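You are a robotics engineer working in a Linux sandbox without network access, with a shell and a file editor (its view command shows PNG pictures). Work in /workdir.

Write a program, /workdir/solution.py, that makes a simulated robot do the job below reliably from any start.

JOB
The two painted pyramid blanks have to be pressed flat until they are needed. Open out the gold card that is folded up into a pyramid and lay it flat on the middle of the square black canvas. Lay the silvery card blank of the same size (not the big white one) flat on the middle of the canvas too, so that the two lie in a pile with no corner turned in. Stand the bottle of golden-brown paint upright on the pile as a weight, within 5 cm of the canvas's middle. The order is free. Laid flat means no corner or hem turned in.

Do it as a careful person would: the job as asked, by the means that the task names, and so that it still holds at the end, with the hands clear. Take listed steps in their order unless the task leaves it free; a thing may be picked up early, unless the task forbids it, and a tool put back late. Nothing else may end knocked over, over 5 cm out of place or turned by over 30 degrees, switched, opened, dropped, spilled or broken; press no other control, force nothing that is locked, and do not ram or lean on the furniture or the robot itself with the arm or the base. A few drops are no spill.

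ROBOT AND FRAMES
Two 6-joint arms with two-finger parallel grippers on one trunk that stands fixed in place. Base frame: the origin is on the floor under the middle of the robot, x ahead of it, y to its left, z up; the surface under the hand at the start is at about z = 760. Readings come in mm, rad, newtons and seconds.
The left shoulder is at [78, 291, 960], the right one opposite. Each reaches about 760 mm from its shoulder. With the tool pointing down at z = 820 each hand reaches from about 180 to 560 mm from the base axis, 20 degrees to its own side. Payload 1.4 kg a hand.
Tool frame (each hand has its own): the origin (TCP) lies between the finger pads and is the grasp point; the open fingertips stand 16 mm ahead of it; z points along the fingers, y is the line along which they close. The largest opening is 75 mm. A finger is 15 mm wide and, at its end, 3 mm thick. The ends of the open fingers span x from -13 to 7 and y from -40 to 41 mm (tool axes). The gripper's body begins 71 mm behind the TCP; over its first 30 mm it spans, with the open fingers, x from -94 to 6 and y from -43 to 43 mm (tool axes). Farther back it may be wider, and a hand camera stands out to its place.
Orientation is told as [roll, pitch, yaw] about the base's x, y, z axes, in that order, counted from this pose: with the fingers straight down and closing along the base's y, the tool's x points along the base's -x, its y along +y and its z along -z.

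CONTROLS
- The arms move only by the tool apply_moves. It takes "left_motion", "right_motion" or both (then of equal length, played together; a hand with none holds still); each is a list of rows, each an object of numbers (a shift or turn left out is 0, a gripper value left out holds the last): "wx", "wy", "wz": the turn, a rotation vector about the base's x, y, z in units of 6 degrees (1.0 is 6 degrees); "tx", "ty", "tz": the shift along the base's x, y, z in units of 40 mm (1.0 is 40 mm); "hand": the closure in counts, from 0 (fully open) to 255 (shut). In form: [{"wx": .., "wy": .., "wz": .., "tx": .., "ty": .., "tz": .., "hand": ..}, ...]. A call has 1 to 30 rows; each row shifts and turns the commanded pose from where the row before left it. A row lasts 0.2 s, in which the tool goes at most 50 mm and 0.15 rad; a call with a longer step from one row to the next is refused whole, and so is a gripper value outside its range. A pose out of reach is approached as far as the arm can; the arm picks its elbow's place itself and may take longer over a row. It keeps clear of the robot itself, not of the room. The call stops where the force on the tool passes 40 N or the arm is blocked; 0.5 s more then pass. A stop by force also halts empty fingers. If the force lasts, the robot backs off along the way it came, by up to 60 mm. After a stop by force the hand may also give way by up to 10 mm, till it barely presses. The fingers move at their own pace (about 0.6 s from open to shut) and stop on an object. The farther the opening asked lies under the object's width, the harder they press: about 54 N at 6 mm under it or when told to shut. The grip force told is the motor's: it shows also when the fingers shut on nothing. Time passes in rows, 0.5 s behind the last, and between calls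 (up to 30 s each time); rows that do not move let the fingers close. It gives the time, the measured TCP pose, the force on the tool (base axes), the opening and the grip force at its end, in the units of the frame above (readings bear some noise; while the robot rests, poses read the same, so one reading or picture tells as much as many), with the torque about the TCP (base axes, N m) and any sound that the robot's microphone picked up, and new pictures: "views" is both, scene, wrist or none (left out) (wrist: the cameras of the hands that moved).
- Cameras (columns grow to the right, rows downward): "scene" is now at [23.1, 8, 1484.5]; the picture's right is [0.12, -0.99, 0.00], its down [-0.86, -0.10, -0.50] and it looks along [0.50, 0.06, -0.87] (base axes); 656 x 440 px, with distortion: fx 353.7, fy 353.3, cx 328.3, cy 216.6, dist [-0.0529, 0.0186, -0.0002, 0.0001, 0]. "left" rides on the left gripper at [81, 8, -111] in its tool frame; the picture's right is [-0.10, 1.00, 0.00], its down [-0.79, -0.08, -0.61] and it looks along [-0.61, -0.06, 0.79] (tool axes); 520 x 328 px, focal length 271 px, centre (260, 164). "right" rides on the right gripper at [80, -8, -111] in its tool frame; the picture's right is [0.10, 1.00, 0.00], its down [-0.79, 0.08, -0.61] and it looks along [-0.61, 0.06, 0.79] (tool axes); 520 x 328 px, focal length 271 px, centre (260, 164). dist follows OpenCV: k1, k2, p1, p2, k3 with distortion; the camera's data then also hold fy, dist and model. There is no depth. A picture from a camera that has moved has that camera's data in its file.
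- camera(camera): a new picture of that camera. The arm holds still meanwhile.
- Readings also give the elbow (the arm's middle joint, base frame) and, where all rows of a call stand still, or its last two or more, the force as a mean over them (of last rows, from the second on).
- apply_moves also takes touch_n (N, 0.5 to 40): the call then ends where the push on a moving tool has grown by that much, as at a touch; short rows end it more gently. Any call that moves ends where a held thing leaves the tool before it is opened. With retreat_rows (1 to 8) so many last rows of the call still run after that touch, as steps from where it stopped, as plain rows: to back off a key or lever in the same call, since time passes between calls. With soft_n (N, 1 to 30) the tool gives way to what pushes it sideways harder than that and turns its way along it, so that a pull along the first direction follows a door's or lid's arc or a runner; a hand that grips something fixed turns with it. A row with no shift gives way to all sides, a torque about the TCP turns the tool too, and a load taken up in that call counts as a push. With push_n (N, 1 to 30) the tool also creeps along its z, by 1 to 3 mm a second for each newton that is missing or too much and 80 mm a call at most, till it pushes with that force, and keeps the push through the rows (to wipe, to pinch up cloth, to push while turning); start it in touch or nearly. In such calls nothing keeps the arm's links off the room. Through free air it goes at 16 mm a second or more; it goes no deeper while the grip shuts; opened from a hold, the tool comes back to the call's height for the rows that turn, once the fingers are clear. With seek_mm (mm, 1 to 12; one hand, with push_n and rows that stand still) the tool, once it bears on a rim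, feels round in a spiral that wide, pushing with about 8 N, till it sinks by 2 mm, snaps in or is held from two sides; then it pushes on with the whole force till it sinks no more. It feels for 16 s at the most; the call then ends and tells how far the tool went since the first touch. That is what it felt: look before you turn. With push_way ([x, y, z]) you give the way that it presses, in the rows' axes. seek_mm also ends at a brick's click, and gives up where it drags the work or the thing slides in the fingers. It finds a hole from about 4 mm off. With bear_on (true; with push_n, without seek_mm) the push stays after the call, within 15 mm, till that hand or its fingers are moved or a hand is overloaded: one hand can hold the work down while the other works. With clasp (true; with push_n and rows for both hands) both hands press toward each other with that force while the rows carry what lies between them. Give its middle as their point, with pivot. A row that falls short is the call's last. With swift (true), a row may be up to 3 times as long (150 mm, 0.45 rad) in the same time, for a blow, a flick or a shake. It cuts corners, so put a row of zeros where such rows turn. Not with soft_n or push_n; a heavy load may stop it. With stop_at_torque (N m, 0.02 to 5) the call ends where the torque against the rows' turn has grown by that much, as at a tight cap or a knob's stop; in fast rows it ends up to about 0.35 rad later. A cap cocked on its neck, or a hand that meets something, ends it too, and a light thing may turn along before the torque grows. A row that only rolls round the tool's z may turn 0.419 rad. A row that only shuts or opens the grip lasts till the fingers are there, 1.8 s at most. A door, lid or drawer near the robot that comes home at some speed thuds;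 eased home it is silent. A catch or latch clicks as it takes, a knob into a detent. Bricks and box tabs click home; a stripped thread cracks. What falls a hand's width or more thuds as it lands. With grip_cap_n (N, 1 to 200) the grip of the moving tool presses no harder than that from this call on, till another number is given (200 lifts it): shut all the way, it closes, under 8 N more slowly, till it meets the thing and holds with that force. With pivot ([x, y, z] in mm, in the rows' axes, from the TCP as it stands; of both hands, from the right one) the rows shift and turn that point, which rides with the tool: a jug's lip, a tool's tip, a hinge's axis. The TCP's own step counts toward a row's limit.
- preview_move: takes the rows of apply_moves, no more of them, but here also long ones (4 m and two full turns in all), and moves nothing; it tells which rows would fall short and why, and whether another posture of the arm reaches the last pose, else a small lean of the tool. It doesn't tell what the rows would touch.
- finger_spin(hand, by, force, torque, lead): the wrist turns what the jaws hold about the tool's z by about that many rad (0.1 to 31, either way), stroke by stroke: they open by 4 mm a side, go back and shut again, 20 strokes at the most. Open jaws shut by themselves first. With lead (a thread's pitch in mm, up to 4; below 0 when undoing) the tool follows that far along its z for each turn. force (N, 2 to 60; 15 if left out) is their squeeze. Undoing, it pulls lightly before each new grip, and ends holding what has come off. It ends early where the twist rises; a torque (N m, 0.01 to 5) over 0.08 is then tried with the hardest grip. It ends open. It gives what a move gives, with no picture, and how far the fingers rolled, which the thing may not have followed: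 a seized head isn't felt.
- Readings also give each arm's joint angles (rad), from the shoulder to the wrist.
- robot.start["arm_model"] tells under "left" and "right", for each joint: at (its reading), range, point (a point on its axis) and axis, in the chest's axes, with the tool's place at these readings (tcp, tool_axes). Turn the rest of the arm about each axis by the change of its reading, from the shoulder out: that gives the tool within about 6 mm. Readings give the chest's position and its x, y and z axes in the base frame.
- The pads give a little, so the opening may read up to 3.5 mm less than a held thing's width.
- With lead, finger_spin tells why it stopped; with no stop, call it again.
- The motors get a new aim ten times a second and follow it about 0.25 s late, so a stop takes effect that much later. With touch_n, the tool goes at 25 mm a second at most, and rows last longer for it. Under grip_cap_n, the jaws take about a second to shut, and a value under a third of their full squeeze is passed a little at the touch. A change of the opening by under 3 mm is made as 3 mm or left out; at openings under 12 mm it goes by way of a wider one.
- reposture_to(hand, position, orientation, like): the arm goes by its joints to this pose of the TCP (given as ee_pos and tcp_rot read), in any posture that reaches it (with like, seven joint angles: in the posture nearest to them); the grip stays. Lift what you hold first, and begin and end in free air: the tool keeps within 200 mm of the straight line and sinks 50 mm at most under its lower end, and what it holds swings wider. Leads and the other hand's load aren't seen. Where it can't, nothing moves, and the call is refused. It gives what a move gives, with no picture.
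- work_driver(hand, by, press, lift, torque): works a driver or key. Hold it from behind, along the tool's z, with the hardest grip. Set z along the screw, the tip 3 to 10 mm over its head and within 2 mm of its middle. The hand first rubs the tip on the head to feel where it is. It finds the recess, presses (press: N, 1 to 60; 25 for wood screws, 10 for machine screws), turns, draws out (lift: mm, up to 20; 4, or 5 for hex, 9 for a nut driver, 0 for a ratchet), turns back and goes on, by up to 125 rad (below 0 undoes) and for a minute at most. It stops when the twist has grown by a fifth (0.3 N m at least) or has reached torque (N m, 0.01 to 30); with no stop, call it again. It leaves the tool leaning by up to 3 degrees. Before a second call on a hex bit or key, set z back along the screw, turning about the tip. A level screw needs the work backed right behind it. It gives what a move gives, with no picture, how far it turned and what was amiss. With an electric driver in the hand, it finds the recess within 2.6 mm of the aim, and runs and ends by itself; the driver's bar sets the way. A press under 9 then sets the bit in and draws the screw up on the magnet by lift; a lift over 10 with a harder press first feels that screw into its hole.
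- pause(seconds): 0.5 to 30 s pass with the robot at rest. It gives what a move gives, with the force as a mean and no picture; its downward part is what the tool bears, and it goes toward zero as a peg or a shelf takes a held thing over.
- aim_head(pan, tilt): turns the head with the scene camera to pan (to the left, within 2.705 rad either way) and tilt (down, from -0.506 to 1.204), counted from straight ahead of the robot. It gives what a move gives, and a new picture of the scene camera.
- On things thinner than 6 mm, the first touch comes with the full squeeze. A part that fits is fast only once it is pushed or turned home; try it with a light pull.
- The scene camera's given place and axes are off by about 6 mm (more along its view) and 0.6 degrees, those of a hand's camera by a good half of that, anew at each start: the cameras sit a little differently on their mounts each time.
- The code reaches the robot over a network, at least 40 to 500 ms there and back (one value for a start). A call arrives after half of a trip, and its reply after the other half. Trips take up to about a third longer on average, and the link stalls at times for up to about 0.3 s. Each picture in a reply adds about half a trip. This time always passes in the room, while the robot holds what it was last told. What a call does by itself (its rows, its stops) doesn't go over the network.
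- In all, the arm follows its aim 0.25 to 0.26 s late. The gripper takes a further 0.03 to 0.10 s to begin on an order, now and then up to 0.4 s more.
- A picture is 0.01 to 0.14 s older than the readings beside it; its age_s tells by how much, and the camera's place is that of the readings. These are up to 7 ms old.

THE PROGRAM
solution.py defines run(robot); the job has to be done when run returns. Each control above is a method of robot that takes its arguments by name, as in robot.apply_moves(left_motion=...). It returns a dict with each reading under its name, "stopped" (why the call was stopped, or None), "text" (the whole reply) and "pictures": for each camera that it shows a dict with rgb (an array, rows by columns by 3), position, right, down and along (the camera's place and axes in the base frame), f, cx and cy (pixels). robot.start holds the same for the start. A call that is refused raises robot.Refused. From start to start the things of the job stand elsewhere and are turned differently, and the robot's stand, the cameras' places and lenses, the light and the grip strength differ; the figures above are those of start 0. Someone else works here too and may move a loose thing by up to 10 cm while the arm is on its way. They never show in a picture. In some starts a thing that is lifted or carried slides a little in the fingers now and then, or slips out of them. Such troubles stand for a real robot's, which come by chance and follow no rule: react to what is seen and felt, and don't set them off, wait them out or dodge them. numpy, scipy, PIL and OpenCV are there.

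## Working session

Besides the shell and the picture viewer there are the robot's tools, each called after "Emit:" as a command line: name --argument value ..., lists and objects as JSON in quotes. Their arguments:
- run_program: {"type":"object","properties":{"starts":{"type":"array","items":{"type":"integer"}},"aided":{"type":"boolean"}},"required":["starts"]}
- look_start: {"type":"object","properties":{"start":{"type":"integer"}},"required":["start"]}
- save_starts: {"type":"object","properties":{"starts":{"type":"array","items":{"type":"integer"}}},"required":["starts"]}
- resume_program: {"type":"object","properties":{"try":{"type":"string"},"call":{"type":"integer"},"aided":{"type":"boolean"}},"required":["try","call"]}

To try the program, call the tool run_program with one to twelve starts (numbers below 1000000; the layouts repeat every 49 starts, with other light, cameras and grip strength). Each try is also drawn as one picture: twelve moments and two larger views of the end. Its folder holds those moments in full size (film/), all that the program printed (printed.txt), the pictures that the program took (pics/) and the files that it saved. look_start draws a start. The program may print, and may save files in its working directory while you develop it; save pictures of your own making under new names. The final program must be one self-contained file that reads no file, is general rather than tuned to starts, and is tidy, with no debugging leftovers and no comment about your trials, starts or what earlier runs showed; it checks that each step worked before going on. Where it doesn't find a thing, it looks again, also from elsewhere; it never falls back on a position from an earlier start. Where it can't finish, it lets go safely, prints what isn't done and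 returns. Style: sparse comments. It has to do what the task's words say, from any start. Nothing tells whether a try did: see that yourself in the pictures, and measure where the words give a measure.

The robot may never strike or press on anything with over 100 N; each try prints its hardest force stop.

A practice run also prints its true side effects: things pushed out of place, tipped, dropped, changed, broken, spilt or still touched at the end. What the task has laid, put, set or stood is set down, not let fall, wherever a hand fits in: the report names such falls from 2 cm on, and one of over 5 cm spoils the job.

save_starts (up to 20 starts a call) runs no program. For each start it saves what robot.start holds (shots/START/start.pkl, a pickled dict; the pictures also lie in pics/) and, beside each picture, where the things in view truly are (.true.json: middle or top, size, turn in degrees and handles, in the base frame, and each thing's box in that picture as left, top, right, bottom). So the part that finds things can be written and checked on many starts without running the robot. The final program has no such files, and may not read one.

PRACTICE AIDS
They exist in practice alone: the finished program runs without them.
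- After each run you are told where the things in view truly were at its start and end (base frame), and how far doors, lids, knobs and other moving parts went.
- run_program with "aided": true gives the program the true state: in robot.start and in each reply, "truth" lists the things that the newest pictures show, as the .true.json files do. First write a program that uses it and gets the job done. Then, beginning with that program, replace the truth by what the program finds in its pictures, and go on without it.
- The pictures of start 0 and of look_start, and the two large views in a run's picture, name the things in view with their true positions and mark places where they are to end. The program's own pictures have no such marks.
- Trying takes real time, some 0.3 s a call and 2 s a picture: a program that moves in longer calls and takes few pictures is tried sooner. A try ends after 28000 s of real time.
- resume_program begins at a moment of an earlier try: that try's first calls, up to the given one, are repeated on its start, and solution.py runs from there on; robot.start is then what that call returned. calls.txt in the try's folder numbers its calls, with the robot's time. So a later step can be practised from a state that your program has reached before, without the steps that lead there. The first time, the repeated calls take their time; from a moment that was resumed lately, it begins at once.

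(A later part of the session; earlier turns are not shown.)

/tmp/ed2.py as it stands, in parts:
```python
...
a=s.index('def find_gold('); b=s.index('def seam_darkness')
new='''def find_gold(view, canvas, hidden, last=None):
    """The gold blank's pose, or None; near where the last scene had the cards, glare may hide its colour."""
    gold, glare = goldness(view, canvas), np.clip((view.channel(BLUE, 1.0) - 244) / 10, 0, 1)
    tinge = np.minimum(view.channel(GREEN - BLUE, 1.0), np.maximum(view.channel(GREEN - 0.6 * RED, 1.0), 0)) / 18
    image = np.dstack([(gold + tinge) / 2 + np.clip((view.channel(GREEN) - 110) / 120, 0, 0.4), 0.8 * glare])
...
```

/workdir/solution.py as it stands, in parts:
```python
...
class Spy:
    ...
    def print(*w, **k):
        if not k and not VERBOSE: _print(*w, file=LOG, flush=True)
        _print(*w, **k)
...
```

Emit:
run_program --starts '[305,5030,5022,5048]' --aided true

```text
start 305: the program ran to its end; ended at 222 s after 121 calls; force stops 0; side effects: none; picture: runs/091_start305/film.png
truly, at the start (base frame, mm): folded gold pyramid middle [555.0, 331.0, 792.0], its own corners [[461.0, 250.0, 767.0], [468.0, 243.0, 767.0], [676.0, 298.0, 762.0], [528.0, 454.0, 762.0]], 73% lying open; middle of the canvas top [474.0, -112.0, 775.0], turned 130.0 degrees; top silver blank middle [519.0, 291.0, 764.0], its own corners [[688.0, 265.0, 764.0], [579.0, 451.0, 761.0], [390.0, 339.0, 767.0], [494.0, 153.0, 766.0]], 100% lying open; gold paint bottle middle [672.0, -29.0, 807.0], turned 47.0 degrees; black canvas panel middle [474.0, -112.0, 768.0], turned 130.0 degrees; big white pyramid blank middle [232.0, 424.0, 761.0], its own corners [[23.0, 438.0, 762.0], [160.0, 208.0, 761.0], [403.0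, 383.0, 764.0], [249.0, 596.0, 765.0]], 100% lying open; gold paint cap middle [672.0, -29.0, 849.0], turned 47.0 degrees
truly, at the end (base frame, mm): folded gold pyramid middle [475.0, -105.0, 777.0], its own corners [[307.0, -112.0, 779.0], [453.0, -271.0, 779.0], [612.0, -125.0, 781.0], [466.0, 33.0, 782.0]], 100% lying open; middle of the canvas top [474.0, -112.0, 775.0], turned 130.0 degrees; top silver blank middle [466.0, -116.0, 776.0], its own corners [[635.0, -142.0, 777.0], [526.0, 45.0, 777.0], [338.0, -68.0, 778.0], [441.0, -254.0, 779.0]], 100% lying open; gold paint bottle middle [465.0, -116.0, 824.0], turned 50.0 degrees; big white pyramid blank middle [232.0, 424.0, 761.0], its own corners [[23.0, 438.0, 762.0], [160.0, 208.0, 761.0], [403.0, 383.0, 764.0], [249.0, 596.0, 765.0]], 100% lying open; dish of white glue middle [-7.0, 594.0, 774.0], turned 135.0 degrees; gold paint cap middle [465.0, -116.0, 866.0], turned 50.0 degrees
truly, parts that move: dial turns from 0 (shut) to 355 (open) degrees: 0 at the start, 0 to 0 on the way, 0 at the end
Done.

start 5030: the program ran to its end; ended at 269 s after 150 calls; force stops 0; side effects: none; picture: runs/091_start5030/film.png
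truly, at the start (base frame, mm): folded gold pyramid middle [726.0, 142.0, 792.0], its own corners [[603.0, 150.0, 767.0], [603.0, 141.0, 767.0], [789.0, 32.0, 762.0], [795.0, 248.0, 762.0]], 73% lying open; middle of the canvas top [361.0, -39.0, 775.0], turned 105.0 degrees; top silver blank middle [672.0, 139.0, 764.0], its own corners [[774.0, 1.0, 764.0], [828.0, 210.0, 761.0], [615.0, 264.0, 767.0], [558.0, 59.0, 766.0]], 100% lying open; gold paint bottle middle [622.0, -183.0, 807.0], turned -152.0 degrees; black canvas panel middle [361.0, -39.0, 768.0], turned 105.0 degrees; gold paint cap middle [622.0, -183.0, 849.0], turned -152.0 degrees; dial middle [290.0, -470.0, 808.0], turned to 0.0 degrees (shut 0.0, open 355.0); kitchen timer middle [290.0, -470.0, 777.0], turned 100.0 degrees; brush rinsing jar middle [450.0, -500.0, 807.0], turned 90.0 degrees; dish of gold paint middle [590.0, -380.0, 774.0], turned 90.0 degrees
truly, at the end (base frame, mm): folded gold pyramid middle [365.0, -43.0, 778.0], its own corners [[206.0, 13.0, 779.0], [281.0, -189.0, 780.0], [483.0, -114.0, 781.0], [408.0, 88.0, 781.0]], 100% lying open; middle of the canvas top [361.0, -39.0, 775.0], turned 105.0 degrees; top silver blank middle [362.0, -60.0, 777.0], its own corners [[509.0, -147.0, 777.0], [477.0, 67.0, 777.0], [261.0, 33.0, 778.0], [288.0, -179.0, 779.0]], 100% lying open; gold paint bottle middle [347.0, -33.0, 824.0], turned -122.0 degrees; small spray bottle trigger middle [321.0, -649.0, 940.0], turned to -0.0 degrees (shut 0.0, open 20.0); dial middle [290.0, -470.0, 808.0], turned to 0.0 degrees (shut 0.0, open 355.0); small spray bottle middle [310.0, -620.0, 872.0], turned 110.0 degrees; kitchen timer middle [290.0, -470.0, 777.0], turned 100.0 degrees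; brush rinsing jar middle [450.0, -500.0, 807.0], turned 90.0 degrees; sponge middle [550.0, -610.0, 775.0]; big white pyramid blank middle [564.0, 436.0, 761.0], its own corners [[425.0, 594.0, 762.0], [361.0, 334.0, 761.0], [656.0, 286.0, 764.0], [698.0, 545.0, 765.0]], 100% lying open; dish of gold paint middle [590.0, -380.0, 774.0], turned 90.0 degrees
truly, parts that move: dial turns from 0 (shut) to 355 (open) degrees: 0 at the start, 0 to 0 on the way, 0 at the end; small spray bottle trigger turns from 0 (shut) to 20 (open) degrees: -0 at the start, -0 to -0 on the way, -0 at the end
Done.

start 5022: the program ran to its end; ended at 203 s after 115 calls; force stops 0; side effects: none; picture: runs/091_start5022/film.png
truly, at the start (base frame, mm): folded gold pyramid middle [676.0, 92.0, 792.0], its own corners [[553.0, 100.0, 767.0], [553.0, 91.0, 767.0], [739.0, -18.0, 762.0], [745.0, 198.0, 762.0]], 73% lying open; middle of the canvas top [285.0, -6.0, 775.0], turned -19.0 degrees; top silver blank middle [622.0, 89.0, 764.0], its own corners [[724.0, -49.0, 764.0], [778.0, 160.0, 761.0], [565.0, 214.0, 767.0], [508.0, 9.0, 766.0]], 100% lying open; gold paint bottle middle [522.0, -220.0, 807.0], turned -176.0 degrees; black canvas panel middle [285.0, -6.0, 768.0], turned -19.0 degrees; gold paint cap middle [522.0, -220.0, 849.0], turned -176.0 degrees
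truly, at the end (base frame, mm): folded gold pyramid middle [278.0, -1.0, 777.0], its own corners [[118.0, -52.0, 778.0], [301.0, -167.0, 779.0], [415.0, 15.0, 781.0], [233.0, 130.0, 781.0]], 100% lying open; middle of the canvas top [285.0, -6.0, 775.0], turned -19.0 degrees; top silver blank middle [274.0, -7.0, 777.0], its own corners [[445.0, 9.0, 777.0], [293.0, 163.0, 778.0], [138.0, 8.0, 778.0], [284.0, -147.0, 779.0]], 100% lying open; gold paint bottle middle [266.0, -2.0, 824.0], turned -132.0 degrees; small spray bottle trigger middle [271.0, -699.0, 940.0], turned to -0.0 degrees (shut 0.0, open 20.0); dial middle [240.0, -520.0, 808.0], turned to 0.0 degrees (shut 0.0, open 355.0); small spray bottle middle [260.0, -670.0, 872.0], turned 110.0 degrees; kitchen timer middle [240.0, -520.0, 777.0], turned 100.0 degrees; brush rinsing jar middle [400.0, -550.0, 807.0], turned 90.0 degrees; big white pyramid blank middle [514.0, 386.0, 761.0], its own corners [[375.0, 544.0, 762.0], [311.0, 284.0, 761.0], [606.0, 236.0, 764.0], [648.0, 495.0, 765.0]], 100% lying open; dish of white glue middle [465.0, 675.0, 774.0], turned 90.0 degrees; dish of gold paint middle [540.0, -430.0, 774.0], turned 90.0 degrees; sponge middle [500.0, -660.0, 775.0]
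truly, parts that move: dial turns from 0 (shut) to 355 (open) degrees: 0 at the start, 0 to 0 on the way, 0 at the end; small spray bottle trigger turns from 0 (shut) to 20 (open) degrees: -0 at the start, -0 to -0 on the way, -0 at the end
Done.

start 5048: the program ran to its end; ended at 233 s after 129 calls; force stops 0; side effects: none; picture: runs/091_start5048/film.png
truly, at the start (base frame, mm): folded gold pyramid middle [726.0, 142.0, 792.0], its own corners [[603.0, 150.0, 767.0], [603.0, 141.0, 767.0], [789.0, 32.0, 762.0], [795.0, 248.0, 762.0]], 73% lying open; middle of the canvas top [378.0, 105.0, 775.0], turned -94.0 degrees; top silver blank middle [672.0, 139.0, 764.0], its own corners [[774.0, 1.0, 764.0], [828.0, 210.0, 761.0], [615.0, 264.0, 767.0], [558.0, 59.0, 766.0]], 100% lying open; gold paint bottle middle [594.0, -261.0, 807.0], turned -169.0 degrees; black canvas panel middle [378.0, 105.0, 768.0], turned -94.0 degrees; gold paint cap middle [594.0, -261.0, 849.0], turned -169.0 degrees; dial middle [290.0, -470.0, 808.0], turned to 0.0 degrees (shut 0.0, open 355.0); kitchen timer middle [290.0, -470.0, 777.0], turned 100.0 degrees; dish of gold paint middle [590.0, -380.0, 774.0], turned 90.0 degrees; brush rinsing jar middle [450.0, -500.0, 807.0], turned 90.0 degrees
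truly, at the end (base frame, mm): folded gold pyramid middle [385.0, 105.0, 777.0], its own corners [[217.0, 111.0, 777.0], [350.0, -59.0, 779.0], [520.0, 74.0, 782.0], [387.0, 243.0, 781.0]], 100% lying open; middle of the canvas top [378.0, 105.0, 775.0], turned -94.0 degrees; top silver blank middle [376.0, 100.0, 776.0], its own corners [[541.0, 53.0, 777.0], [456.0, 252.0, 778.0], [255.0, 164.0, 778.0], [334.0, -33.0, 779.0]], 100% lying open; gold paint bottle middle [368.0, 101.0, 824.0], turned -120.0 degrees; small spray bottle trigger middle [321.0, -649.0, 940.0], turned to -0.0 degrees (shut 0.0, open 20.0); dial middle [290.0, -470.0, 808.0], turned to 0.0 degrees (shut 0.0, open 355.0); small spray bottle middle [310.0, -620.0, 872.0], turned 110.0 degrees; kitchen timer middle [290.0, -470.0, 777.0], turned 100.0 degrees; brush rinsing jar middle [450.0, -500.0, 807.0], turned 90.0 degrees; gold paint cap middle [368.0, 101.0, 866.0], turned -120.0 degrees; big white pyramid blank middle [564.0, 436.0, 761.0], its own corners [[425.0, 594.0, 762.0], [361.0, 334.0, 761.0], [656.0, 286.0, 764.0], [698.0, 545.0, 765.0]], 100% lying open; sponge middle [550.0, -610.0, 775.0]; dish of gold paint middle [590.0, -380.0, 774.0], turned 90.0 degrees
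truly, parts that move: dial turns from 0 (shut) to 355 (open) degrees: 0 at the start, 0 to 0 on the way, 0 at the end; small spray bottle trigger turns from 0 (shut) to 20 (open) degrees: -0 at the start, -0 to -0 on the way, -0 at the end
Done.
```

```bash
cd /workdir && for i in $(seq 56); do pgrep -f tools/tset.py >/dev/null || break; sleep 10; done; pgrep -f tools/tset.py; cat /tmp/l0 /tmp/l1; python /tmp/cmp.py | grep -v -e 060_start342 -e 063_start244 -e 034_start108 | tail -20
```

```text
16695
1230 1223
old survey 827 p50 [3.1 0.5 1.7 2.5 0.5] p95 [  8.5   2.2   5.5 999.  999. ] bad gold 1 bad h 10 bad sil 62
old other 62 p50 [6.5 1.7 2.2 3.4 1.6] p95 [12.1  3.2  3.2  8.3  2.7] bad gold 0 bad h 0 bad sil 0
new survey 827 p50 [3.1 0.5 1.7 2.5 0.5] p95 [  8.4   2.3   5.3 999.  999. ] bad gold 1 bad h 10 bad sil 62
new other 62 p50 [6.5 1.9 2.2 3.7 1.6] p95 [12.3  3.3  3.1  8.6  2.7] bad gold 0 bad h 0 bad sil 0
69 024_start80 old [ 17. 120.   5.   3.   1.] new [ 17. 120.   5.   3.   1.] [0.85, 0.79] h 78
1021 061_start391 old [ 17.   1. -50.  15.   1.] new [ 17.   1. -50.  14.   1.] [0.83, 0.75] h 50
1022 061_start391 old [  8.   1. -50.   4.   1.] new [  8.   1. -50.   3.   1.] [0.83, 0.76] h 50
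1024 061_start391 old [  7.   1. -23.   2.   0.] new [  7.   2. -23.   3.   0.] [0.86, 0.63] h 23
```

```bash
cd /workdir && cat build.py; for r in 305 5030 5022 5048; do grep -c Trouble runs/091_start$r/log.txt; done; grep -A1 LOOK runs/091_start305/log.txt | cut -c1-150
```

```text
import sys,glob,re
final='final' in sys.argv
parts=[]
for f in sorted(glob.glob('/workdir/src/[a-y]_*.py'))+([] if final else ['/workdir/src/z_dev.py']):
    L=[l for l in open(f).read().split('\n') if not re.match(r'from [a-z]_\w+ import \*',l) and not (final and l.endswith('#dev'))]
    parts.append('\n'.join(L).strip('\n'))
s=parts[0]
for p in parts[1:]: s+='\n\n\n'+p
open('/workdir/solution.py','w').write(s+'\n')
compile(s,'solution.py','exec')
0
0
0
0
[3] LOOK can [466. -99.  40.] sil [58, 418, 30, 0] gold [82, 445, 585, 88] bot [200, 87, 760] [0.84 0.85 0.59 0.77]
    TRUE can [ 474 -112] sil [ 65 413] c406 az 30 top 7 open 1.0 gold [ 83 446] c450 az -137 top 91 open 0.73 w [232 424] bot [198  83] z 0.0 tilt 0
--
[35] LOOK can [467. -99.  41.] sil [25, 16, 32, 0] gold [45, 68, 230, 83] bot [197, 86, 760] [0.72 0.85 0.71 0.85]
    TRUE can [ 474 -112] sil [24 16] c4 az 29 top 52 open 1.0 gold [44 63] c76 az -129 top 100 open 0.79 w [232 424] bot [198  83] z 0.0 tilt 0
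[41] LOOK can [466. -99.  41.] sil [12, 7, 29, 0] gold [37, 61, 231, 83] bot [200, 85, 760] [0.78 0.85 0.71 0.87]
    TRUE can [ 474 -112] sil [16  6] c7 az 29 top 19 open 1.0 gold [38 56] c67 az -129 top 100 open 0.8 w [232 424] bot [198  83] z 0.0 tilt 0
--
[54] LOOK can [466. -98.  41.] sil [8, 7, 30, 0] gold [13, 35, 228, 28] bot [200, 86, 760] [0.76 0.85 0.73 0.75]
    TRUE can [ 474 -112] sil [14  5] c8 az 29 top 21 open 1.0 gold [11 34] c55 az -131 top 47 open 1.0 w [232 424] bot [198  83] z 0.0 tilt 0
--
[80] LOOK can [466. -99.  40.] sil [5, 10, 29, 0] gold [-17, -1, 219, 20] bot [199, 86, 760] [0.83 0.85 0.74 0.67]
    TRUE can [ 474 -112] sil [9 8] c11 az 30 top 21 open 1.0 gold [-19  -2] c11 az -139 top 46 open 1.0 w [232 424] bot [198  83] z 0.0 tilt 0
--
[121] LOOK can [466. -99.  40.] sil [8, 10, 31, 0] gold [-15, -3, 224, 0] bot [-10, -3, 778] [0.82 0.73 0.74 0.7  0.67]
    TRUE can [ 474 -112] sil [12  7] c9 az 30 top 19 open 1.0 gold [-15  -7] c7 az -138 top 22 open 1.0 w [232 424] bot [-9 -4] z 17.0 tilt 0
```

```bash
cd /workdir && python build.py final && awk 'length>120{print FILENAME": "FNR": "length}' solution.py; (python -m pyflakes solution.py 2>&1 || true) | head; grep -n -e TRACE -e MATCH -e 'dev' -e PEEK -e 'CUT' -e 'COST' -e 'LEGS' -e 'GOLD(' solution.py; wc -l solution.py; python - <<'EOF'
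import ast,re
s=open('/workdir/solution.py').read(); t=ast.parse(s)
names=set()
for n in ast.walk(t):
    if isinstance(n,(ast.FunctionDef,ast.ClassDef)): names.add(n.name)
    if isinstance(n,ast.Name) and isinstance(n.ctx,ast.Store): names.add(n.id)
    if isinstance(n,ast.Attribute) and isinstance(n.ctx,ast.Store): names.add(n.attr)
    if isinstance(n,ast.alias): names.add(n.asname or n.name)
print([n for n in names if len(re.findall(r'\b'+n+r'\b',s))<2])
for f in ast.walk(t):
    if isinstance(f,ast.FunctionDef):
        st={n.id for n in ast.walk(f) if isinstance(n,ast.Name) and isinstance(n.ctx,ast.Store)}|{a.arg for a in f.args.args}
        ld={n.id for n in ast.walk(f) if isinstance(n,ast.Name) and isinstance(n.ctx,ast.Load)}
        u=st-ld-{'_','self'}
        if u: print(f.name,u)
EOF
cp solution.py view/final_v11.py; rm -rf src_v11; cp -r src src_v11
```

```text
python3.13: No module named pyflakes
1580 solution.py
[]
```

Emit:
run_program --starts '[283,284,239,240,241,242,243,245,246,247,248,249]'

```text
start 283: the program ran to its end; ended at 211 s after 127 calls; force stops 0; side effects: none; picture: runs/092_start283/film.png
truly, at the start (base frame, mm): folded gold pyramid middle [726.0, 142.0, 792.0], its own corners [[603.0, 150.0, 767.0], [603.0, 141.0, 767.0], [789.0, 32.0, 762.0], [795.0, 248.0, 762.0]], 73% lying open; middle of the canvas top [355.0, -23.0, 775.0], turned -129.0 degrees; top silver blank middle [672.0, 139.0, 764.0], its own corners [[774.0, 1.0, 764.0], [828.0, 210.0, 761.0], [615.0, 264.0, 767.0], [558.0, 59.0, 766.0]], 100% lying open; gold paint bottle middle [622.0, -122.0, 807.0], turned -72.0 degrees; black canvas panel middle [355.0, -23.0, 768.0], turned -129.0 degrees; gold paint cap middle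 [622.0, -122.0, 849.0], turned -72.0 degrees; dial middle [290.0, -470.0, 808.0], turned to 0.0 degrees (shut 0.0, open 355.0); kitchen timer middle [290.0, -470.0, 777.0], turned 100.0 degrees
truly, at the end (base frame, mm): folded gold pyramid middle [362.0, -20.0, 778.0], its own corners [[195.0, -41.0, 779.0], [354.0, -188.0, 780.0], [499.0, -29.0, 782.0], [341.0, 117.0, 781.0]], 100% lying open; middle of the canvas top [355.0, -23.0, 775.0], turned -129.0 degrees; top silver blank middle [350.0, -31.0, 776.0], its own corners [[522.0, -29.0, 777.0], [383.0, 138.0, 777.0], [216.0, -4.0, 779.0], [348.0, -171.0, 779.0]], 100% lying open; gold paint bottle middle [349.0, -26.0, 824.0], turned -46.0 degrees; small spray bottle trigger middle [321.0, -649.0, 940.0], turned to -0.0 degrees (shut 0.0, open 20.0); dial middle [290.0, -470.0, 808.0], turned to 0.0 degrees (shut 0.0, open 355.0); small spray bottle middle [310.0, -620.0, 872.0], turned 110.0 degrees; kitchen timer middle [290.0, -470.0, 777.0], turned 100.0 degrees; brush rinsing jar middle [450.0, -500.0, 807.0], turned 90.0 degrees; big white pyramid blank middle [564.0, 436.0, 761.0], its own corners [[425.0, 594.0, 762.0], [361.0, 334.0, 761.0], [656.0, 286.0, 764.0], [698.0, 545.0, 765.0]], 100% lying open; sponge middle [550.0, -610.0, 775.0]; dish of gold paint middle [590.0, -380.0, 774.0], turned 90.0 degrees
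truly, parts that move: dial turns from 0 (shut) to 355 (open) degrees: 0 at the start, 0 to 0 on the way, 0 at the end; small spray bottle trigger turns from 0 (shut) to 20 (open) degrees: -0 at the start, -0 to -0 on the way, -0 at the end
Done.

start 284: the program ran to its end; ended at 285 s after 159 calls; force stops 0; side effects: none; picture: runs/092_start284/film.png
truly, at the start (base frame, mm): folded gold pyramid middle [676.0, 92.0, 792.0], its own corners [[553.0, 100.0, 767.0], [553.0, 91.0, 767.0], [739.0, -18.0, 762.0], [745.0, 198.0, 762.0]], 73% lying open; middle of the canvas top [275.0, 16.0, 775.0], turned 180.0 degrees; top silver blank middle [622.0, 89.0, 764.0], its own corners [[724.0, -49.0, 764.0], [778.0, 160.0, 761.0], [565.0, 214.0, 767.0], [508.0, 9.0, 766.0]], 100% lying open; gold paint bottle middle [449.0, -318.0, 807.0], turned -121.0 degrees; gold paint cap middle [449.0, -318.0, 849.0], turned -121.0 degrees; black canvas panel middle [275.0, 16.0, 768.0], turned 180.0 degrees; big white pyramid blank middle [514.0, 386.0, 761.0], its own corners [[375.0, 544.0, 762.0], [311.0, 284.0, 761.0], [606.0, 236.0, 764.0], [648.0, 495.0, 765.0]], 100% lying open; dish of gold paint middle [540.0, -430.0, 774.0], turned 90.0 degrees
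truly, at the end (base frame, mm): folded gold pyramid middle [265.0, 18.0, 778.0], its own corners [[138.0, -93.0, 777.0], [352.0, -126.0, 779.0], [384.0, 87.0, 780.0], [172.0, 120.0, 783.0]], 100% lying open; middle of the canvas top [275.0, 16.0, 775.0], turned 180.0 degrees; top silver blank middle [262.0, 9.0, 776.0], its own corners [[412.0, 91.0, 777.0], [211.0, 173.0, 778.0], [131.0, -32.0, 778.0], [326.0, -116.0, 779.0]], 100% lying open; gold paint bottle middle [275.0, -4.0, 824.0], turned -62.0 degrees; dial middle [240.0, -520.0, 808.0], turned to 0.0 degrees (shut 0.0, open 355.0); small spray bottle trigger middle [271.0, -699.0, 940.0], turned to -0.0 degrees (shut 0.0, open 20.0); kitchen timer middle [240.0, -520.0, 777.0], turned 100.0 degrees; small spray bottle middle [260.0, -670.0, 872.0], turned 110.0 degrees; brush rinsing jar middle [400.0, -550.0, 807.0], turned 90.0 degrees; dish of gold paint middle [540.0, -430.0, 774.0], turned 90.0 degrees; big white pyramid blank middle [514.0, 386.0, 761.0], its own corners [[375.0, 544.0, 762.0], [311.0, 284.0, 761.0], [606.0, 236.0, 764.0], [648.0, 495.0, 765.0]], 100% lying open; dish of white glue middle [465.0, 675.0, 774.0], turned 90.0 degrees; sponge middle [500.0, -660.0, 775.0]
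truly, parts that move: dial turns from 0 (shut) to 355 (open) degrees: 0 at the start, 0 to 0 on the way, 0 at the end; small spray bottle trigger turns from 0 (shut) to 20 (open) degrees: -0 at the start, -0 to -0 on the way, -0 at the end
Done.

start 239: the program ran to its end; ended at 208 s after 125 calls; force stops 0; side effects: none; picture: runs/092_start239/film.png
truly, at the start (base frame, mm): folded gold pyramid middle [676.0, 92.0, 792.0], its own corners [[553.0, 100.0, 767.0], [553.0, 91.0, 767.0], [739.0, -18.0, 762.0], [745.0, 198.0, 762.0]], 73% lying open; middle of the canvas top [326.0, -50.0, 775.0], turned -164.0 degrees; top silver blank middle [622.0, 89.0, 764.0], its own corners [[724.0, -49.0, 764.0], [778.0, 160.0, 761.0], [565.0, 214.0, 767.0], [508.0, 9.0, 766.0]], 100% lying open; gold paint bottle middle [653.0, -174.0, 807.0], turned -153.0 degrees; black canvas panel middle [326.0, -50.0, 768.0], turned -164.0 degrees; gold paint cap middle [653.0, -174.0, 849.0], turned -153.0 degrees; dial middle [240.0, -520.0, 808.0], turned to 0.0 degrees (shut 0.0, open 355.0); dish of gold paint middle [540.0, -430.0, 774.0], turned 90.0 degrees; kitchen timer middle [240.0, -520.0, 777.0], turned 100.0 degrees
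truly, at the end (base frame, mm): folded gold pyramid middle [324.0, -51.0, 777.0], its own corners [[157.0, -65.0, 778.0], [309.0, -219.0, 780.0], [461.0, -67.0, 782.0], [310.0, 86.0, 780.0]], 100% lying open; middle of the canvas top [326.0, -50.0, 775.0], turned -164.0 degrees; top silver blank middle [319.0, -55.0, 776.0], its own corners [[490.0, -66.0, 777.0], [364.0, 110.0, 778.0], [186.0, -19.0, 778.0], [307.0, -195.0, 779.0]], 100% lying open; gold paint bottle middle [313.0, -43.0, 824.0], turned -120.0 degrees; dial middle [240.0, -520.0, 808.0], turned to 0.0 degrees (shut 0.0, open 355.0); small spray bottle middle [260.0, -670.0, 872.0], turned 110.0 degrees; kitchen timer middle [240.0, -520.0, 777.0], turned 100.0 degrees; brush rinsing jar middle [400.0, -550.0, 807.0], turned 90.0 degrees; dish of gold paint middle [540.0, -430.0, 774.0], turned 90.0 degrees; dish of white glue middle [465.0, 675.0, 774.0], turned 90.0 degrees; big white pyramid blank middle [514.0, 386.0, 761.0], its own corners [[375.0, 544.0, 762.0], [311.0, 284.0, 761.0], [606.0, 236.0, 764.0], [648.0, 495.0, 765.0]], 100% lying open; sponge middle [500.0, -660.0, 775.0]
truly, parts that move: dial turns from 0 (shut) to 355 (open) degrees: 0 at the start, 0 to 0 on the way, 0 at the end
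Done.

start 240: the program ran to its end; ended at 237 s after 139 calls; force stops 0; side effects: none; picture: runs/092_start240/film.png
truly, at the start (base frame, mm): folded gold pyramid middle [726.0, 142.0, 792.0], its own corners [[603.0, 150.0, 767.0], [603.0, 141.0, 767.0], [789.0, 32.0, 762.0], [795.0, 248.0, 762.0]], 73% lying open; middle of the canvas top [395.0, 53.0, 775.0], turned 91.0 degrees; top silver blank middle [672.0, 139.0, 764.0], its own corners [[774.0, 1.0, 764.0], [828.0, 210.0, 761.0], [615.0, 263.0, 767.0], [558.0, 59.0, 766.0]], 100% lying open; gold paint bottle middle [671.0, -103.0, 807.0], turned -144.0 degrees; black canvas panel middle [395.0, 53.0, 768.0], turned 91.0 degrees; dial middle [290.0, -470.0, 808.0], turned to 0.0 degrees (shut 0.0, open 355.0)
truly, at the end (base frame, mm): folded gold pyramid middle [394.0, 63.0, 778.0], its own corners [[235.0, 116.0, 780.0], [314.0, -85.0, 780.0], [514.0, -6.0, 781.0], [435.0, 194.0, 781.0]], 100% lying open; middle of the canvas top [395.0, 53.0, 775.0], turned 91.0 degrees; top silver blank middle [385.0, 50.0, 776.0], its own corners [[542.0, -19.0, 777.0], [485.0, 190.0, 777.0], [273.0, 129.0, 778.0], [326.0, -77.0, 779.0]], 100% lying open; gold paint bottle middle [385.0, 50.0, 824.0], turned -115.0 degrees; small spray bottle trigger middle [320.0, -649.0, 940.0], turned to -0.0 degrees (shut 0.0, open 20.0); dial middle [290.0, -470.0, 808.0], turned to 0.0 degrees (shut 0.0, open 355.0); small spray bottle middle [310.0, -620.0, 872.0], turned 110.0 degrees; kitchen timer middle [290.0, -470.0, 777.0], turned 100.0 degrees; brush rinsing jar middle [450.0, -500.0, 807.0], turned 90.0 degrees; sponge middle [550.0, -610.0, 775.0]; big white pyramid blank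 middle [564.0, 436.0, 761.0], its own corners [[426.0, 594.0, 762.0], [361.0, 334.0, 761.0], [656.0, 286.0, 764.0], [698.0, 545.0, 765.0]], 100% lying open; dish of gold paint middle [590.0, -380.0, 774.0], turned 90.0 degrees
truly, parts that move: dial turns from 0 (shut) to 355 (open) degrees: 0 at the start, 0 to 0 on the way, 0 at the end; small spray bottle trigger turns from 0 (shut) to 20 (open) degrees: -0 at the start, -0 to -0 on the way, -0 at the end
Done.

start 241: the program ran to its end; ended at 222 s after 124 calls; force stops 0; side effects: none; picture: runs/092_start241/film.png
truly, at the start (base frame, mm): folded gold pyramid middle [726.0, 92.0, 792.0], its own corners [[603.0, 100.0, 767.0], [603.0, 91.0, 767.0], [789.0, -18.0, 762.0], [795.0, 198.0, 762.0]], 73% lying open; middle of the canvas top [351.0, 39.0, 775.0], turned -122.0 degrees; top silver blank middle [672.0, 89.0, 764.0], its own corners [[774.0, -49.0, 764.0], [828.0, 160.0, 761.0], [615.0, 214.0, 767.0], [558.0, 9.0, 766.0]], 100% lying open; gold paint bottle middle [621.0, -219.0, 807.0], turned 131.0 degrees; black canvas panel middle [351.0, 39.0, 768.0], turned -122.0 degrees; gold paint cap middle [621.0, -219.0, 849.0], turned 131.0 degrees; dial middle [290.0, -520.0, 808.0], turned to 0.0 degrees (shut 0.0, open 355.0); kitchen timer middle [290.0, -520.0, 777.0], turned 100.0 degrees
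truly, at the end (base frame, mm): folded gold pyramid middle [349.0, 31.0, 777.0], its own corners [[188.0, -18.0, 778.0], [370.0, -136.0, 779.0], [486.0, 45.0, 781.0], [306.0, 162.0, 781.0]], 100% lying open; middle of the canvas top [351.0, 39.0, 775.0], turned -122.0 degrees; top silver blank middle [344.0, 24.0, 776.0], its own corners [[514.0, 40.0, 777.0], [362.0, 194.0, 778.0], [207.0, 38.0, 778.0], [354.0, -116.0, 779.0]], 100% lying open; gold paint bottle middle [343.0, 21.0, 824.0], turned 172.0 degrees; dial middle [290.0, -520.0, 808.0], turned to 0.0 degrees (shut 0.0, open 355.0); kitchen timer middle [290.0, -520.0, 777.0], turned 100.0 degrees; small spray bottle middle [310.0, -670.0, 872.0], turned 110.0 degrees; brush rinsing jar middle [450.0, -550.0, 807.0], turned 90.0 degrees; dish of gold paint middle [590.0, -430.0, 774.0], turned 90.0 degrees; big white pyramid blank middle [564.0, 386.0, 761.0], its own corners [[425.0, 544.0, 762.0], [361.0, 284.0, 761.0], [656.0, 236.0, 764.0], [698.0, 495.0, 765.0]], 100% lying open; dish of white glue middle [515.0, 675.0, 774.0], turned 90.0 degrees; sponge middle [550.0, -660.0, 775.0]
truly, parts that move: dial turns from 0 (shut) to 355 (open) degrees: 0 at the start, 0 to 0 on the way, 0 at the end
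Done.

start 242: the program ran to its end; ended at 215 s after 133 calls; force stops 0; side effects: none; picture: runs/092_start242/film.png
truly, at the start (base frame, mm): folded gold pyramid middle [726.0, 142.0, 792.0], its own corners [[603.0, 150.0, 767.0], [603.0, 141.0, 767.0], [789.0, 32.0, 762.0], [795.0, 248.0, 762.0]], 73% lying open; middle of the canvas top [392.0, 71.0, 775.0], turned -84.0 degrees; top silver blank middle [672.0, 139.0, 764.0], its own corners [[774.0, 1.0, 764.0], [828.0, 210.0, 761.0], [615.0, 263.0, 767.0], [558.0, 59.0, 766.0]], 100% lying open; gold paint bottle middle [491.0, -234.0, 807.0], turned 44.0 degrees; black canvas panel middle [392.0, 71.0, 768.0], turned -84.0 degrees; gold paint cap middle [491.0, -234.0, 849.0], turned 44.0 degrees; dial middle [290.0, -470.0, 808.0], turned to 0.0 degrees (shut 0.0, open 355.0); kitchen timer middle [290.0, -470.0, 777.0], turned 100.0 degrees
truly, at the end (base frame, mm): folded gold pyramid middle [393.0, 80.0, 778.0], its own corners [[229.0, 116.0, 779.0], [329.0, -75.0, 780.0], [520.0, 25.0, 781.0], [420.0, 216.0, 782.0]], 100% lying open; middle of the canvas top [392.0, 71.0, 775.0], turned -85.0 degrees; top silver blank middle [386.0, 71.0, 776.0], its own corners [[547.0, 12.0, 777.0], [477.0, 217.0, 778.0], [270.0, 143.0, 778.0], [335.0, -59.0, 779.0]], 100% lying open; gold paint bottle middle [383.0, 71.0, 824.0], turned 85.0 degrees; dial middle [290.0, -470.0, 808.0], turned to 0.0 degrees (shut 0.0, open 355.0); small spray bottle middle [310.0, -620.0, 872.0], turned 110.0 degrees; kitchen timer middle [290.0, -470.0, 777.0], turned 100.0 degrees; brush rinsing jar middle [450.0, -500.0, 807.0], turned 90.0 degrees; sponge middle [550.0, -610.0, 775.0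]; big white pyramid blank middle [564.0, 436.0, 761.0], its own corners [[426.0, 594.0, 762.0], [361.0, 334.0, 761.0], [656.0, 286.0, 764.0], [698.0, 545.0, 765.0]], 100% lying open; dish of gold paint middle [590.0, -380.0, 774.0], turned 90.0 degrees
truly, parts that move: dial turns from 0 (shut) to 355 (open) degrees: 0 at the start, 0 to 0 on the way, 0 at the end
Done.

start 243: the program ran to its end; ended at 234 s after 122 calls; force stops 0; side effects: none; picture: runs/092_start243/film.png
truly, at the start (base frame, mm): folded gold pyramid middle [676.0, 92.0, 792.0], its own corners [[553.0, 100.0, 767.0], [553.0, 91.0, 767.0], [739.0, -18.0, 762.0], [745.0, 198.0, 762.0]], 73% lying open; middle of the canvas top [291.0, 27.0, 775.0], turned -72.0 degrees; top silver blank middle [622.0, 89.0, 764.0], its own corners [[724.0, -49.0, 764.0], [778.0, 160.0, 761.0], [565.0, 214.0, 767.0], [508.0, 9.0, 766.0]], 100% lying open; gold paint bottle middle [544.0, -281.0, 807.0], turned -91.0 degrees; black canvas panel middle [291.0, 27.0, 768.0], turned -72.0 degrees; gold paint cap middle [544.0, -281.0, 849.0], turned -91.0 degrees; dial middle [240.0, -520.0, 808.0], turned to 0.0 degrees (shut 0.0, open 355.0); kitchen timer middle [240.0, -520.0, 777.0], turned 100.0 degrees; dish of gold paint middle [540.0, -430.0, 774.0], turned 90.0 degrees
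truly, at the end (base frame, mm): folded gold pyramid middle [281.0, 30.0, 777.0], its own corners [[121.0, -22.0, 777.0], [304.0, -137.0, 779.0], [418.0, 46.0, 781.0], [236.0, 160.0, 781.0]], 100% lying open; middle of the canvas top [291.0, 27.0, 775.0], turned -72.0 degrees; top silver blank middle [274.0, 25.0, 777.0], its own corners [[444.0, 42.0, 777.0], [292.0, 196.0, 778.0], [137.0, 40.0, 778.0], [284.0, -114.0, 779.0]], 100% lying open; gold paint bottle middle [272.0, 27.0, 824.0], turned -38.0 degrees; dial middle [240.0, -520.0, 808.0], turned to 0.0 degrees (shut 0.0, open 355.0); small spray bottle trigger middle [271.0, -699.0, 940.0], turned to -0.0 degrees (shut 0.0, open 20.0); small spray bottle middle [260.0, -670.0, 872.0], turned 110.0 degrees; kitchen timer middle [240.0, -520.0, 777.0], turned 100.0 degrees; brush rinsing jar middle [400.0, -550.0, 807.0], turned 90.0 degrees; big white pyramid blank middle [514.0, 386.0, 761.0], its own corners [[375.0, 544.0, 762.0], [311.0, 284.0, 761.0], [606.0, 236.0, 764.0], [648.0, 495.0, 765.0]], 100% lying open; dish of white glue middle [465.0, 675.0, 774.0], turned 90.0 degrees; dish of gold paint middle [540.0, -430.0, 774.0], turned 90.0 degrees; sponge middle [500.0, -660.0, 775.0]
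truly, parts that move: dial turns from 0 (shut) to 355 (open) degrees: 0 at the start, 0 to 0 on the way, 0 at the end; small spray bottle trigger turns from 0 (shut) to 20 (open) degrees: -0 at the start, -0 to -0 on the way, -0 at the end
Done.

start 245: the program ran to its end; ended at 206 s after 112 calls; force stops 0; side effects: none; picture: runs/092_start245/film.png
truly, at the start (base frame, mm): folded gold pyramid middle [726.0, 142.0, 792.0], its own corners [[603.0, 150.0, 767.0], [603.0, 141.0, 767.0], [789.0, 32.0, 762.0], [795.0, 248.0, 762.0]], 73% lying open; middle of the canvas top [343.0, 19.0, 775.0], turned -5.0 degrees; top silver blank middle [672.0, 139.0, 764.0], its own corners [[774.0, 1.0, 764.0], [828.0, 210.0, 761.0], [615.0, 264.0, 767.0], [558.0, 59.0, 766.0]], 100% lying open; gold paint bottle middle [597.0, -277.0, 807.0], turned 134.0 degrees; black canvas panel middle [343.0, 19.0, 768.0], turned -5.0 degrees; gold paint cap middle [597.0, -277.0, 849.0], turned 134.0 degrees; dial middle [290.0, -470.0, 808.0], turned to 0.0 degrees (shut 0.0, open 355.0); kitchen timer middle [290.0, -470.0, 777.0], turned 100.0 degrees; brush rinsing jar middle [450.0, -500.0, 807.0], turned 90.0 degrees; dish of gold paint middle [590.0, -380.0, 774.0], turned 90.0 degrees
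truly, at the end (base frame, mm): folded gold pyramid middle [348.0, 20.0, 778.0], its own corners [[182.0, -6.0, 780.0], [344.0, -148.0, 780.0], [486.0, 15.0, 782.0], [324.0, 156.0, 781.0]], 100% lying open; middle of the canvas top [343.0, 19.0, 775.0], turned -5.0 degrees; top silver blank middle [339.0, 10.0, 776.0], its own corners [[510.0, 23.0, 777.0], [361.0, 180.0, 777.0], [203.0, 28.0, 779.0], [347.0, -130.0, 779.0]], 100% lying open; gold paint bottle middle [332.0, 19.0, 824.0], turned -179.0 degrees; small spray bottle trigger middle [321.0, -649.0, 940.0], turned to -0.0 degrees (shut 0.0, open 20.0); dial middle [290.0, -470.0, 808.0], turned to 0.0 degrees (shut 0.0, open 355.0); small spray bottle middle [310.0, -620.0, 872.0], turned 110.0 degrees; kitchen timer middle [290.0, -470.0, 777.0], turned 100.0 degrees; brush rinsing jar middle [450.0, -500.0, 807.0], turned 90.0 degrees; big white pyramid blank middle [564.0, 436.0, 761.0], its own corners [[425.0, 594.0, 762.0], [361.0, 334.0, 761.0], [656.0, 286.0, 764.0], [698.0, 545.0, 765.0]], 100% lying open; sponge middle [550.0, -610.0, 775.0]; dish of gold paint middle [590.0, -380.0, 774.0], turned 90.0 degrees
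truly, parts that move: dial turns from 0 (shut) to 355 (open) degrees: 0 at the start, 0 to 0 on the way, 0 at the end; small spray bottle trigger turns from 0 (shut) to 20 (open) degrees: -0 at the start, -0 to -0 on the way, -0 at the end
Done.

start 246: the program ran to its end; ended at 216 s after 126 calls; force stops 0; side effects: none; picture: runs/092_start246/film.png
truly, at the start (base frame, mm): folded gold pyramid middle [726.0, 142.0, 792.0], its own corners [[603.0, 150.0, 767.0], [603.0, 141.0, 767.0], [789.0, 32.0, 762.0], [795.0, 248.0, 762.0]], 73% lying open; middle of the canvas top [378.0, 105.0, 775.0], turned -94.0 degrees; top silver blank middle [672.0, 139.0, 764.0], its own corners [[774.0, 1.0, 764.0], [828.0, 210.0, 761.0], [615.0, 263.0, 767.0], [558.0, 59.0, 766.0]], 100% lying open; gold paint bottle middle [594.0, -261.0, 807.0], turned -169.0 degrees; black canvas panel middle [378.0, 105.0, 768.0], turned -94.0 degrees; gold paint cap middle [594.0, -261.0, 849.0], turned -169.0 degrees; dial middle [290.0, -470.0, 808.0], turned to 0.0 degrees (shut 0.0, open 355.0); kitchen timer middle [290.0, -470.0, 777.0], turned 100.0 degrees
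truly, at the end (base frame, mm): folded gold pyramid middle [382.0, 107.0, 777.0], its own corners [[213.0, 109.0, 778.0], [350.0, -58.0, 778.0], [516.0, 78.0, 781.0], [381.0, 245.0, 782.0]], 100% lying open; middle of the canvas top [378.0, 105.0, 775.0], turned -94.0 degrees; top silver blank middle [369.0, 101.0, 776.0], its own corners [[535.0, 58.0, 777.0], [445.0, 255.0, 778.0], [246.0, 162.0, 778.0], [331.0, -33.0, 779.0]], 100% lying open; gold paint bottle middle [374.0, 90.0, 824.0], turned -121.0 degrees; small spray bottle trigger middle [320.0, -649.0, 940.0], turned to -0.0 degrees (shut 0.0, open 20.0); dial middle [290.0, -470.0, 808.0], turned to 0.0 degrees (shut 0.0, open 355.0); small spray bottle middle [310.0, -620.0, 872.0], turned 110.0 degrees; kitchen timer middle [290.0, -470.0, 777.0], turned 100.0 degrees; brush rinsing jar middle [450.0, -500.0, 807.0], turned 90.0 degrees; big white pyramid blank middle [564.0, 436.0, 761.0], its own corners [[426.0, 594.0, 762.0], [361.0, 334.0, 761.0], [656.0, 286.0, 764.0], [698.0, 545.0, 765.0]], 100% lying open; gold paint cap middle [374.0, 90.0, 866.0], turned -121.0 degrees; sponge middle [550.0, -610.0, 775.0]; dish of gold paint middle [590.0, -380.0, 774.0], turned 90.0 degrees
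truly, parts that move: dial turns from 0 (shut) to 355 (open) degrees: 0 at the start, 0 to 0 on the way, 0 at the end; small spray bottle trigger turns from 0 (shut) to 20 (open) degrees: -0 at the start, -0 to -0 on the way, -0 at the end
Done.

start 247: the program ran to its end; ended at 234 s after 140 calls; force stops 0; side effects: none; picture: runs/092_start247/film.png
truly, at the start (base frame, mm): folded gold pyramid middle [726.0, 192.0, 792.0], its own corners [[603.0, 200.0, 767.0], [603.0, 191.0, 767.0], [789.0, 82.0, 762.0], [795.0, 298.0, 762.0]], 73% lying open; middle of the canvas top [381.0, 165.0, 775.0], turned -99.0 degrees; top silver blank middle [672.0, 189.0, 764.0], its own corners [[774.0, 51.0, 764.0], [828.0, 260.0, 761.0], [615.0, 314.0, 767.0], [558.0, 109.0, 766.0]], 100% lying open; gold paint bottle middle [715.0, -106.0, 807.0], turned -68.0 degrees; black canvas panel middle [381.0, 165.0, 768.0], turned -99.0 degrees; dial middle [290.0, -420.0, 808.0], turned to 0.0 degrees (shut 0.0, open 355.0); kitchen timer middle [290.0, -420.0, 777.0], turned 100.0 degrees; big white pyramid blank middle [564.0, 486.0, 761.0], its own corners [[425.0, 644.0, 762.0], [361.0, 384.0, 761.0], [656.0, 336.0, 764.0], [698.0, 595.0, 765.0]], 100% lying open
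truly, at the end (base frame, mm): folded gold pyramid middle [380.0, 164.0, 777.0], its own corners [[213.0, 181.0, 778.0], [335.0, 2.0, 779.0], [512.0, 124.0, 781.0], [391.0, 302.0, 782.0]], 100% lying open; middle of the canvas top [381.0, 165.0, 775.0], turned -99.0 degrees; top silver blank middle [374.0, 153.0, 777.0], its own corners [[536.0, 96.0, 777.0], [462.0, 300.0, 778.0], [256.0, 223.0, 778.0], [325.0, 21.0, 779.0]], 100% lying open; gold paint bottle middle [372.0, 152.0, 824.0], turned -28.0 degrees; small spray bottle trigger middle [321.0, -599.0, 940.0], turned to -0.0 degrees (shut 0.0, open 20.0); small spray bottle middle [310.0, -570.0, 872.0], turned 110.0 degrees; dial middle [290.0, -420.0, 808.0], turned to 0.0 degrees (shut 0.0, open 355.0); kitchen timer middle [290.0, -420.0, 777.0], turned 100.0 degrees; brush rinsing jar middle [450.0, -450.0, 807.0], turned 90.0 degrees; gold paint cap middle [372.0, 152.0, 866.0], turned -28.0 degrees; sponge middle [550.0, -560.0, 775.0]; big white pyramid blank middle [564.0, 486.0, 761.0], its own corners [[425.0, 644.0, 762.0], [361.0, 384.0, 761.0], [656.0, 336.0, 764.0], [698.0, 595.0, 765.0]], 100% lying open; black canvas panel middle [381.0, 165.0, 768.0], turned -99.0 degrees
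truly, parts that move: dial turns from 0 (shut) to 355 (open) degrees: 0 at the start, 0 to 0 on the way, 0 at the end; small spray bottle trigger turns from 0 (shut) to 20 (open) degrees: -0 at the start, -0 to -0 on the way, -0 at the end
Done.

start 248: the program ran to its end; ended at 205 s after 125 calls; force stops 0; side effects: none; picture: runs/092_start248/film.png
truly, at the start (base frame, mm): folded gold pyramid middle [726.0, 92.0, 792.0], its own corners [[603.0, 100.0, 767.0], [603.0, 91.0, 767.0], [789.0, -18.0, 762.0], [795.0, 198.0, 762.0]], 73% lying open; middle of the canvas top [353.0, 15.0, 775.0], turned 13.0 degrees; top silver blank middle [672.0, 89.0, 764.0], its own corners [[774.0, -49.0, 764.0], [828.0, 160.0, 761.0], [615.0, 214.0, 767.0], [558.0, 9.0, 766.0]], 100% lying open; gold paint bottle middle [692.0, -254.0, 807.0], turned -77.0 degrees; black canvas panel middle [353.0, 15.0, 768.0], turned 13.0 degrees; dial middle [290.0, -520.0, 808.0], turned to 0.0 degrees (shut 0.0, open 355.0); gold paint cap middle [692.0, -254.0, 849.0], turned -77.0 degrees; kitchen timer middle [290.0, -520.0, 777.0], turned 100.0 degrees
truly, at the end (base frame, mm): folded gold pyramid middle [354.0, 15.0, 777.0], its own corners [[186.0, 12.0, 778.0], [328.0, -151.0, 779.0], [490.0, -10.0, 782.0], [349.0, 153.0, 781.0]], 100% lying open; middle of the canvas top [353.0, 15.0, 775.0], turned 13.0 degrees; top silver blank middle [343.0, 8.0, 776.0], its own corners [[512.0, -18.0, 777.0], [403.0, 169.0, 777.0], [215.0, 57.0, 778.0], [318.0, -129.0, 779.0]], 100% lying open; gold paint bottle middle [335.0, 13.0, 824.0], turned -33.0 degrees; dial middle [290.0, -520.0, 808.0], turned to 0.0 degrees (shut 0.0, open 355.0);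 kitchen timer middle [290.0, -520.0, 777.0], turned 100.0 degrees; small spray bottle middle [310.0, -670.0, 872.0], turned 110.0 degrees; brush rinsing jar middle [450.0, -550.0, 807.0], turned 90.0 degrees; big white pyramid blank middle [564.0, 386.0, 761.0], its own corners [[425.0, 544.0, 762.0], [361.0, 284.0, 761.0], [656.0, 236.0, 764.0], [698.0, 495.0, 765.0]], 100% lying open; dish of white glue middle [515.0, 675.0, 774.0], turned 90.0 degrees; dish of gold paint middle [590.0, -430.0, 774.0], turned 90.0 degrees; sponge middle [550.0, -660.0, 775.0]
truly, parts that move: dial turns from 0 (shut) to 355 (open) degrees: 0 at the start, 0 to 0 on the way, 0 at the end
Done.

start 249: the program ran to its end; ended at 275 s after 155 calls; force stops 0; side effects: none; picture: runs/092_start249/film.png
truly, at the start (base frame, mm): folded gold pyramid middle [676.0, 92.0, 792.0], its own corners [[553.0, 100.0, 767.0], [553.0, 91.0, 767.0], [739.0, -18.0, 762.0], [745.0, 198.0, 762.0]], 73% lying open; middle of the canvas top [296.0, 1.0, 775.0], turned 78.0 degrees; top silver blank middle [622.0, 89.0, 764.0], its own corners [[724.0, -49.0, 764.0], [778.0, 160.0, 761.0], [565.0, 213.0, 767.0], [508.0, 9.0, 766.0]], 100% lying open; gold paint bottle middle [543.0, -156.0, 807.0], turned -41.0 degrees; black canvas panel middle [296.0, 1.0, 768.0], turned 78.0 degrees; gold paint cap middle [543.0, -156.0, 849.0], turned -41.0 degrees; dish of gold paint middle [540.0, -430.0, 774.0], turned 90.0 degrees
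truly, at the end (base frame, mm): folded gold pyramid middle [292.0, -11.0, 777.0], its own corners [[154.0, -108.0, 776.0], [363.0, -164.0, 778.0], [419.0, 44.0, 781.0], [211.0, 100.0, 782.0]], 100% lying open; middle of the canvas top [296.0, 1.0, 775.0], turned 78.0 degrees; top silver blank middle [286.0, -13.0, 777.0], its own corners [[452.0, 31.0, 777.0], [277.0, 158.0, 778.0], [149.0, -20.0, 778.0], [319.0, -149.0, 779.0]], 100% lying open; gold paint bottle middle [296.0, -25.0, 824.0], turned -5.0 degrees; dial middle [240.0, -520.0, 808.0], turned to 0.0 degrees (shut 0.0, open 355.0); kitchen timer middle [240.0, -520.0, 777.0], turned 100.0 degrees; small spray bottle middle [260.0, -670.0, 872.0], turned 110.0 degrees; brush rinsing jar middle [400.0, -550.0, 807.0], turned 90.0 degrees; dish of gold paint middle [540.0, -430.0, 774.0], turned 90.0 degrees; big white pyramid blank middle [514.0, 386.0, 761.0], its own corners [[376.0, 544.0, 762.0], [311.0, 284.0, 761.0], [606.0, 236.0, 764.0], [648.0, 495.0, 765.0]], 100% lying open; dish of white glue middle [465.0, 675.0, 774.0], turned 90.0 degrees; sponge middle [500.0, -660.0, 775.0]
truly, parts that move: dial turns from 0 (shut) to 355 (open) degrees: 0 at the start, 0 to 0 on the way, 0 at the end; small spray bottle trigger turns from 0 (shut) to 20 (open) degrees: -0 at the start, -0 to -0 on the way, -0 at the end
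Done.
```

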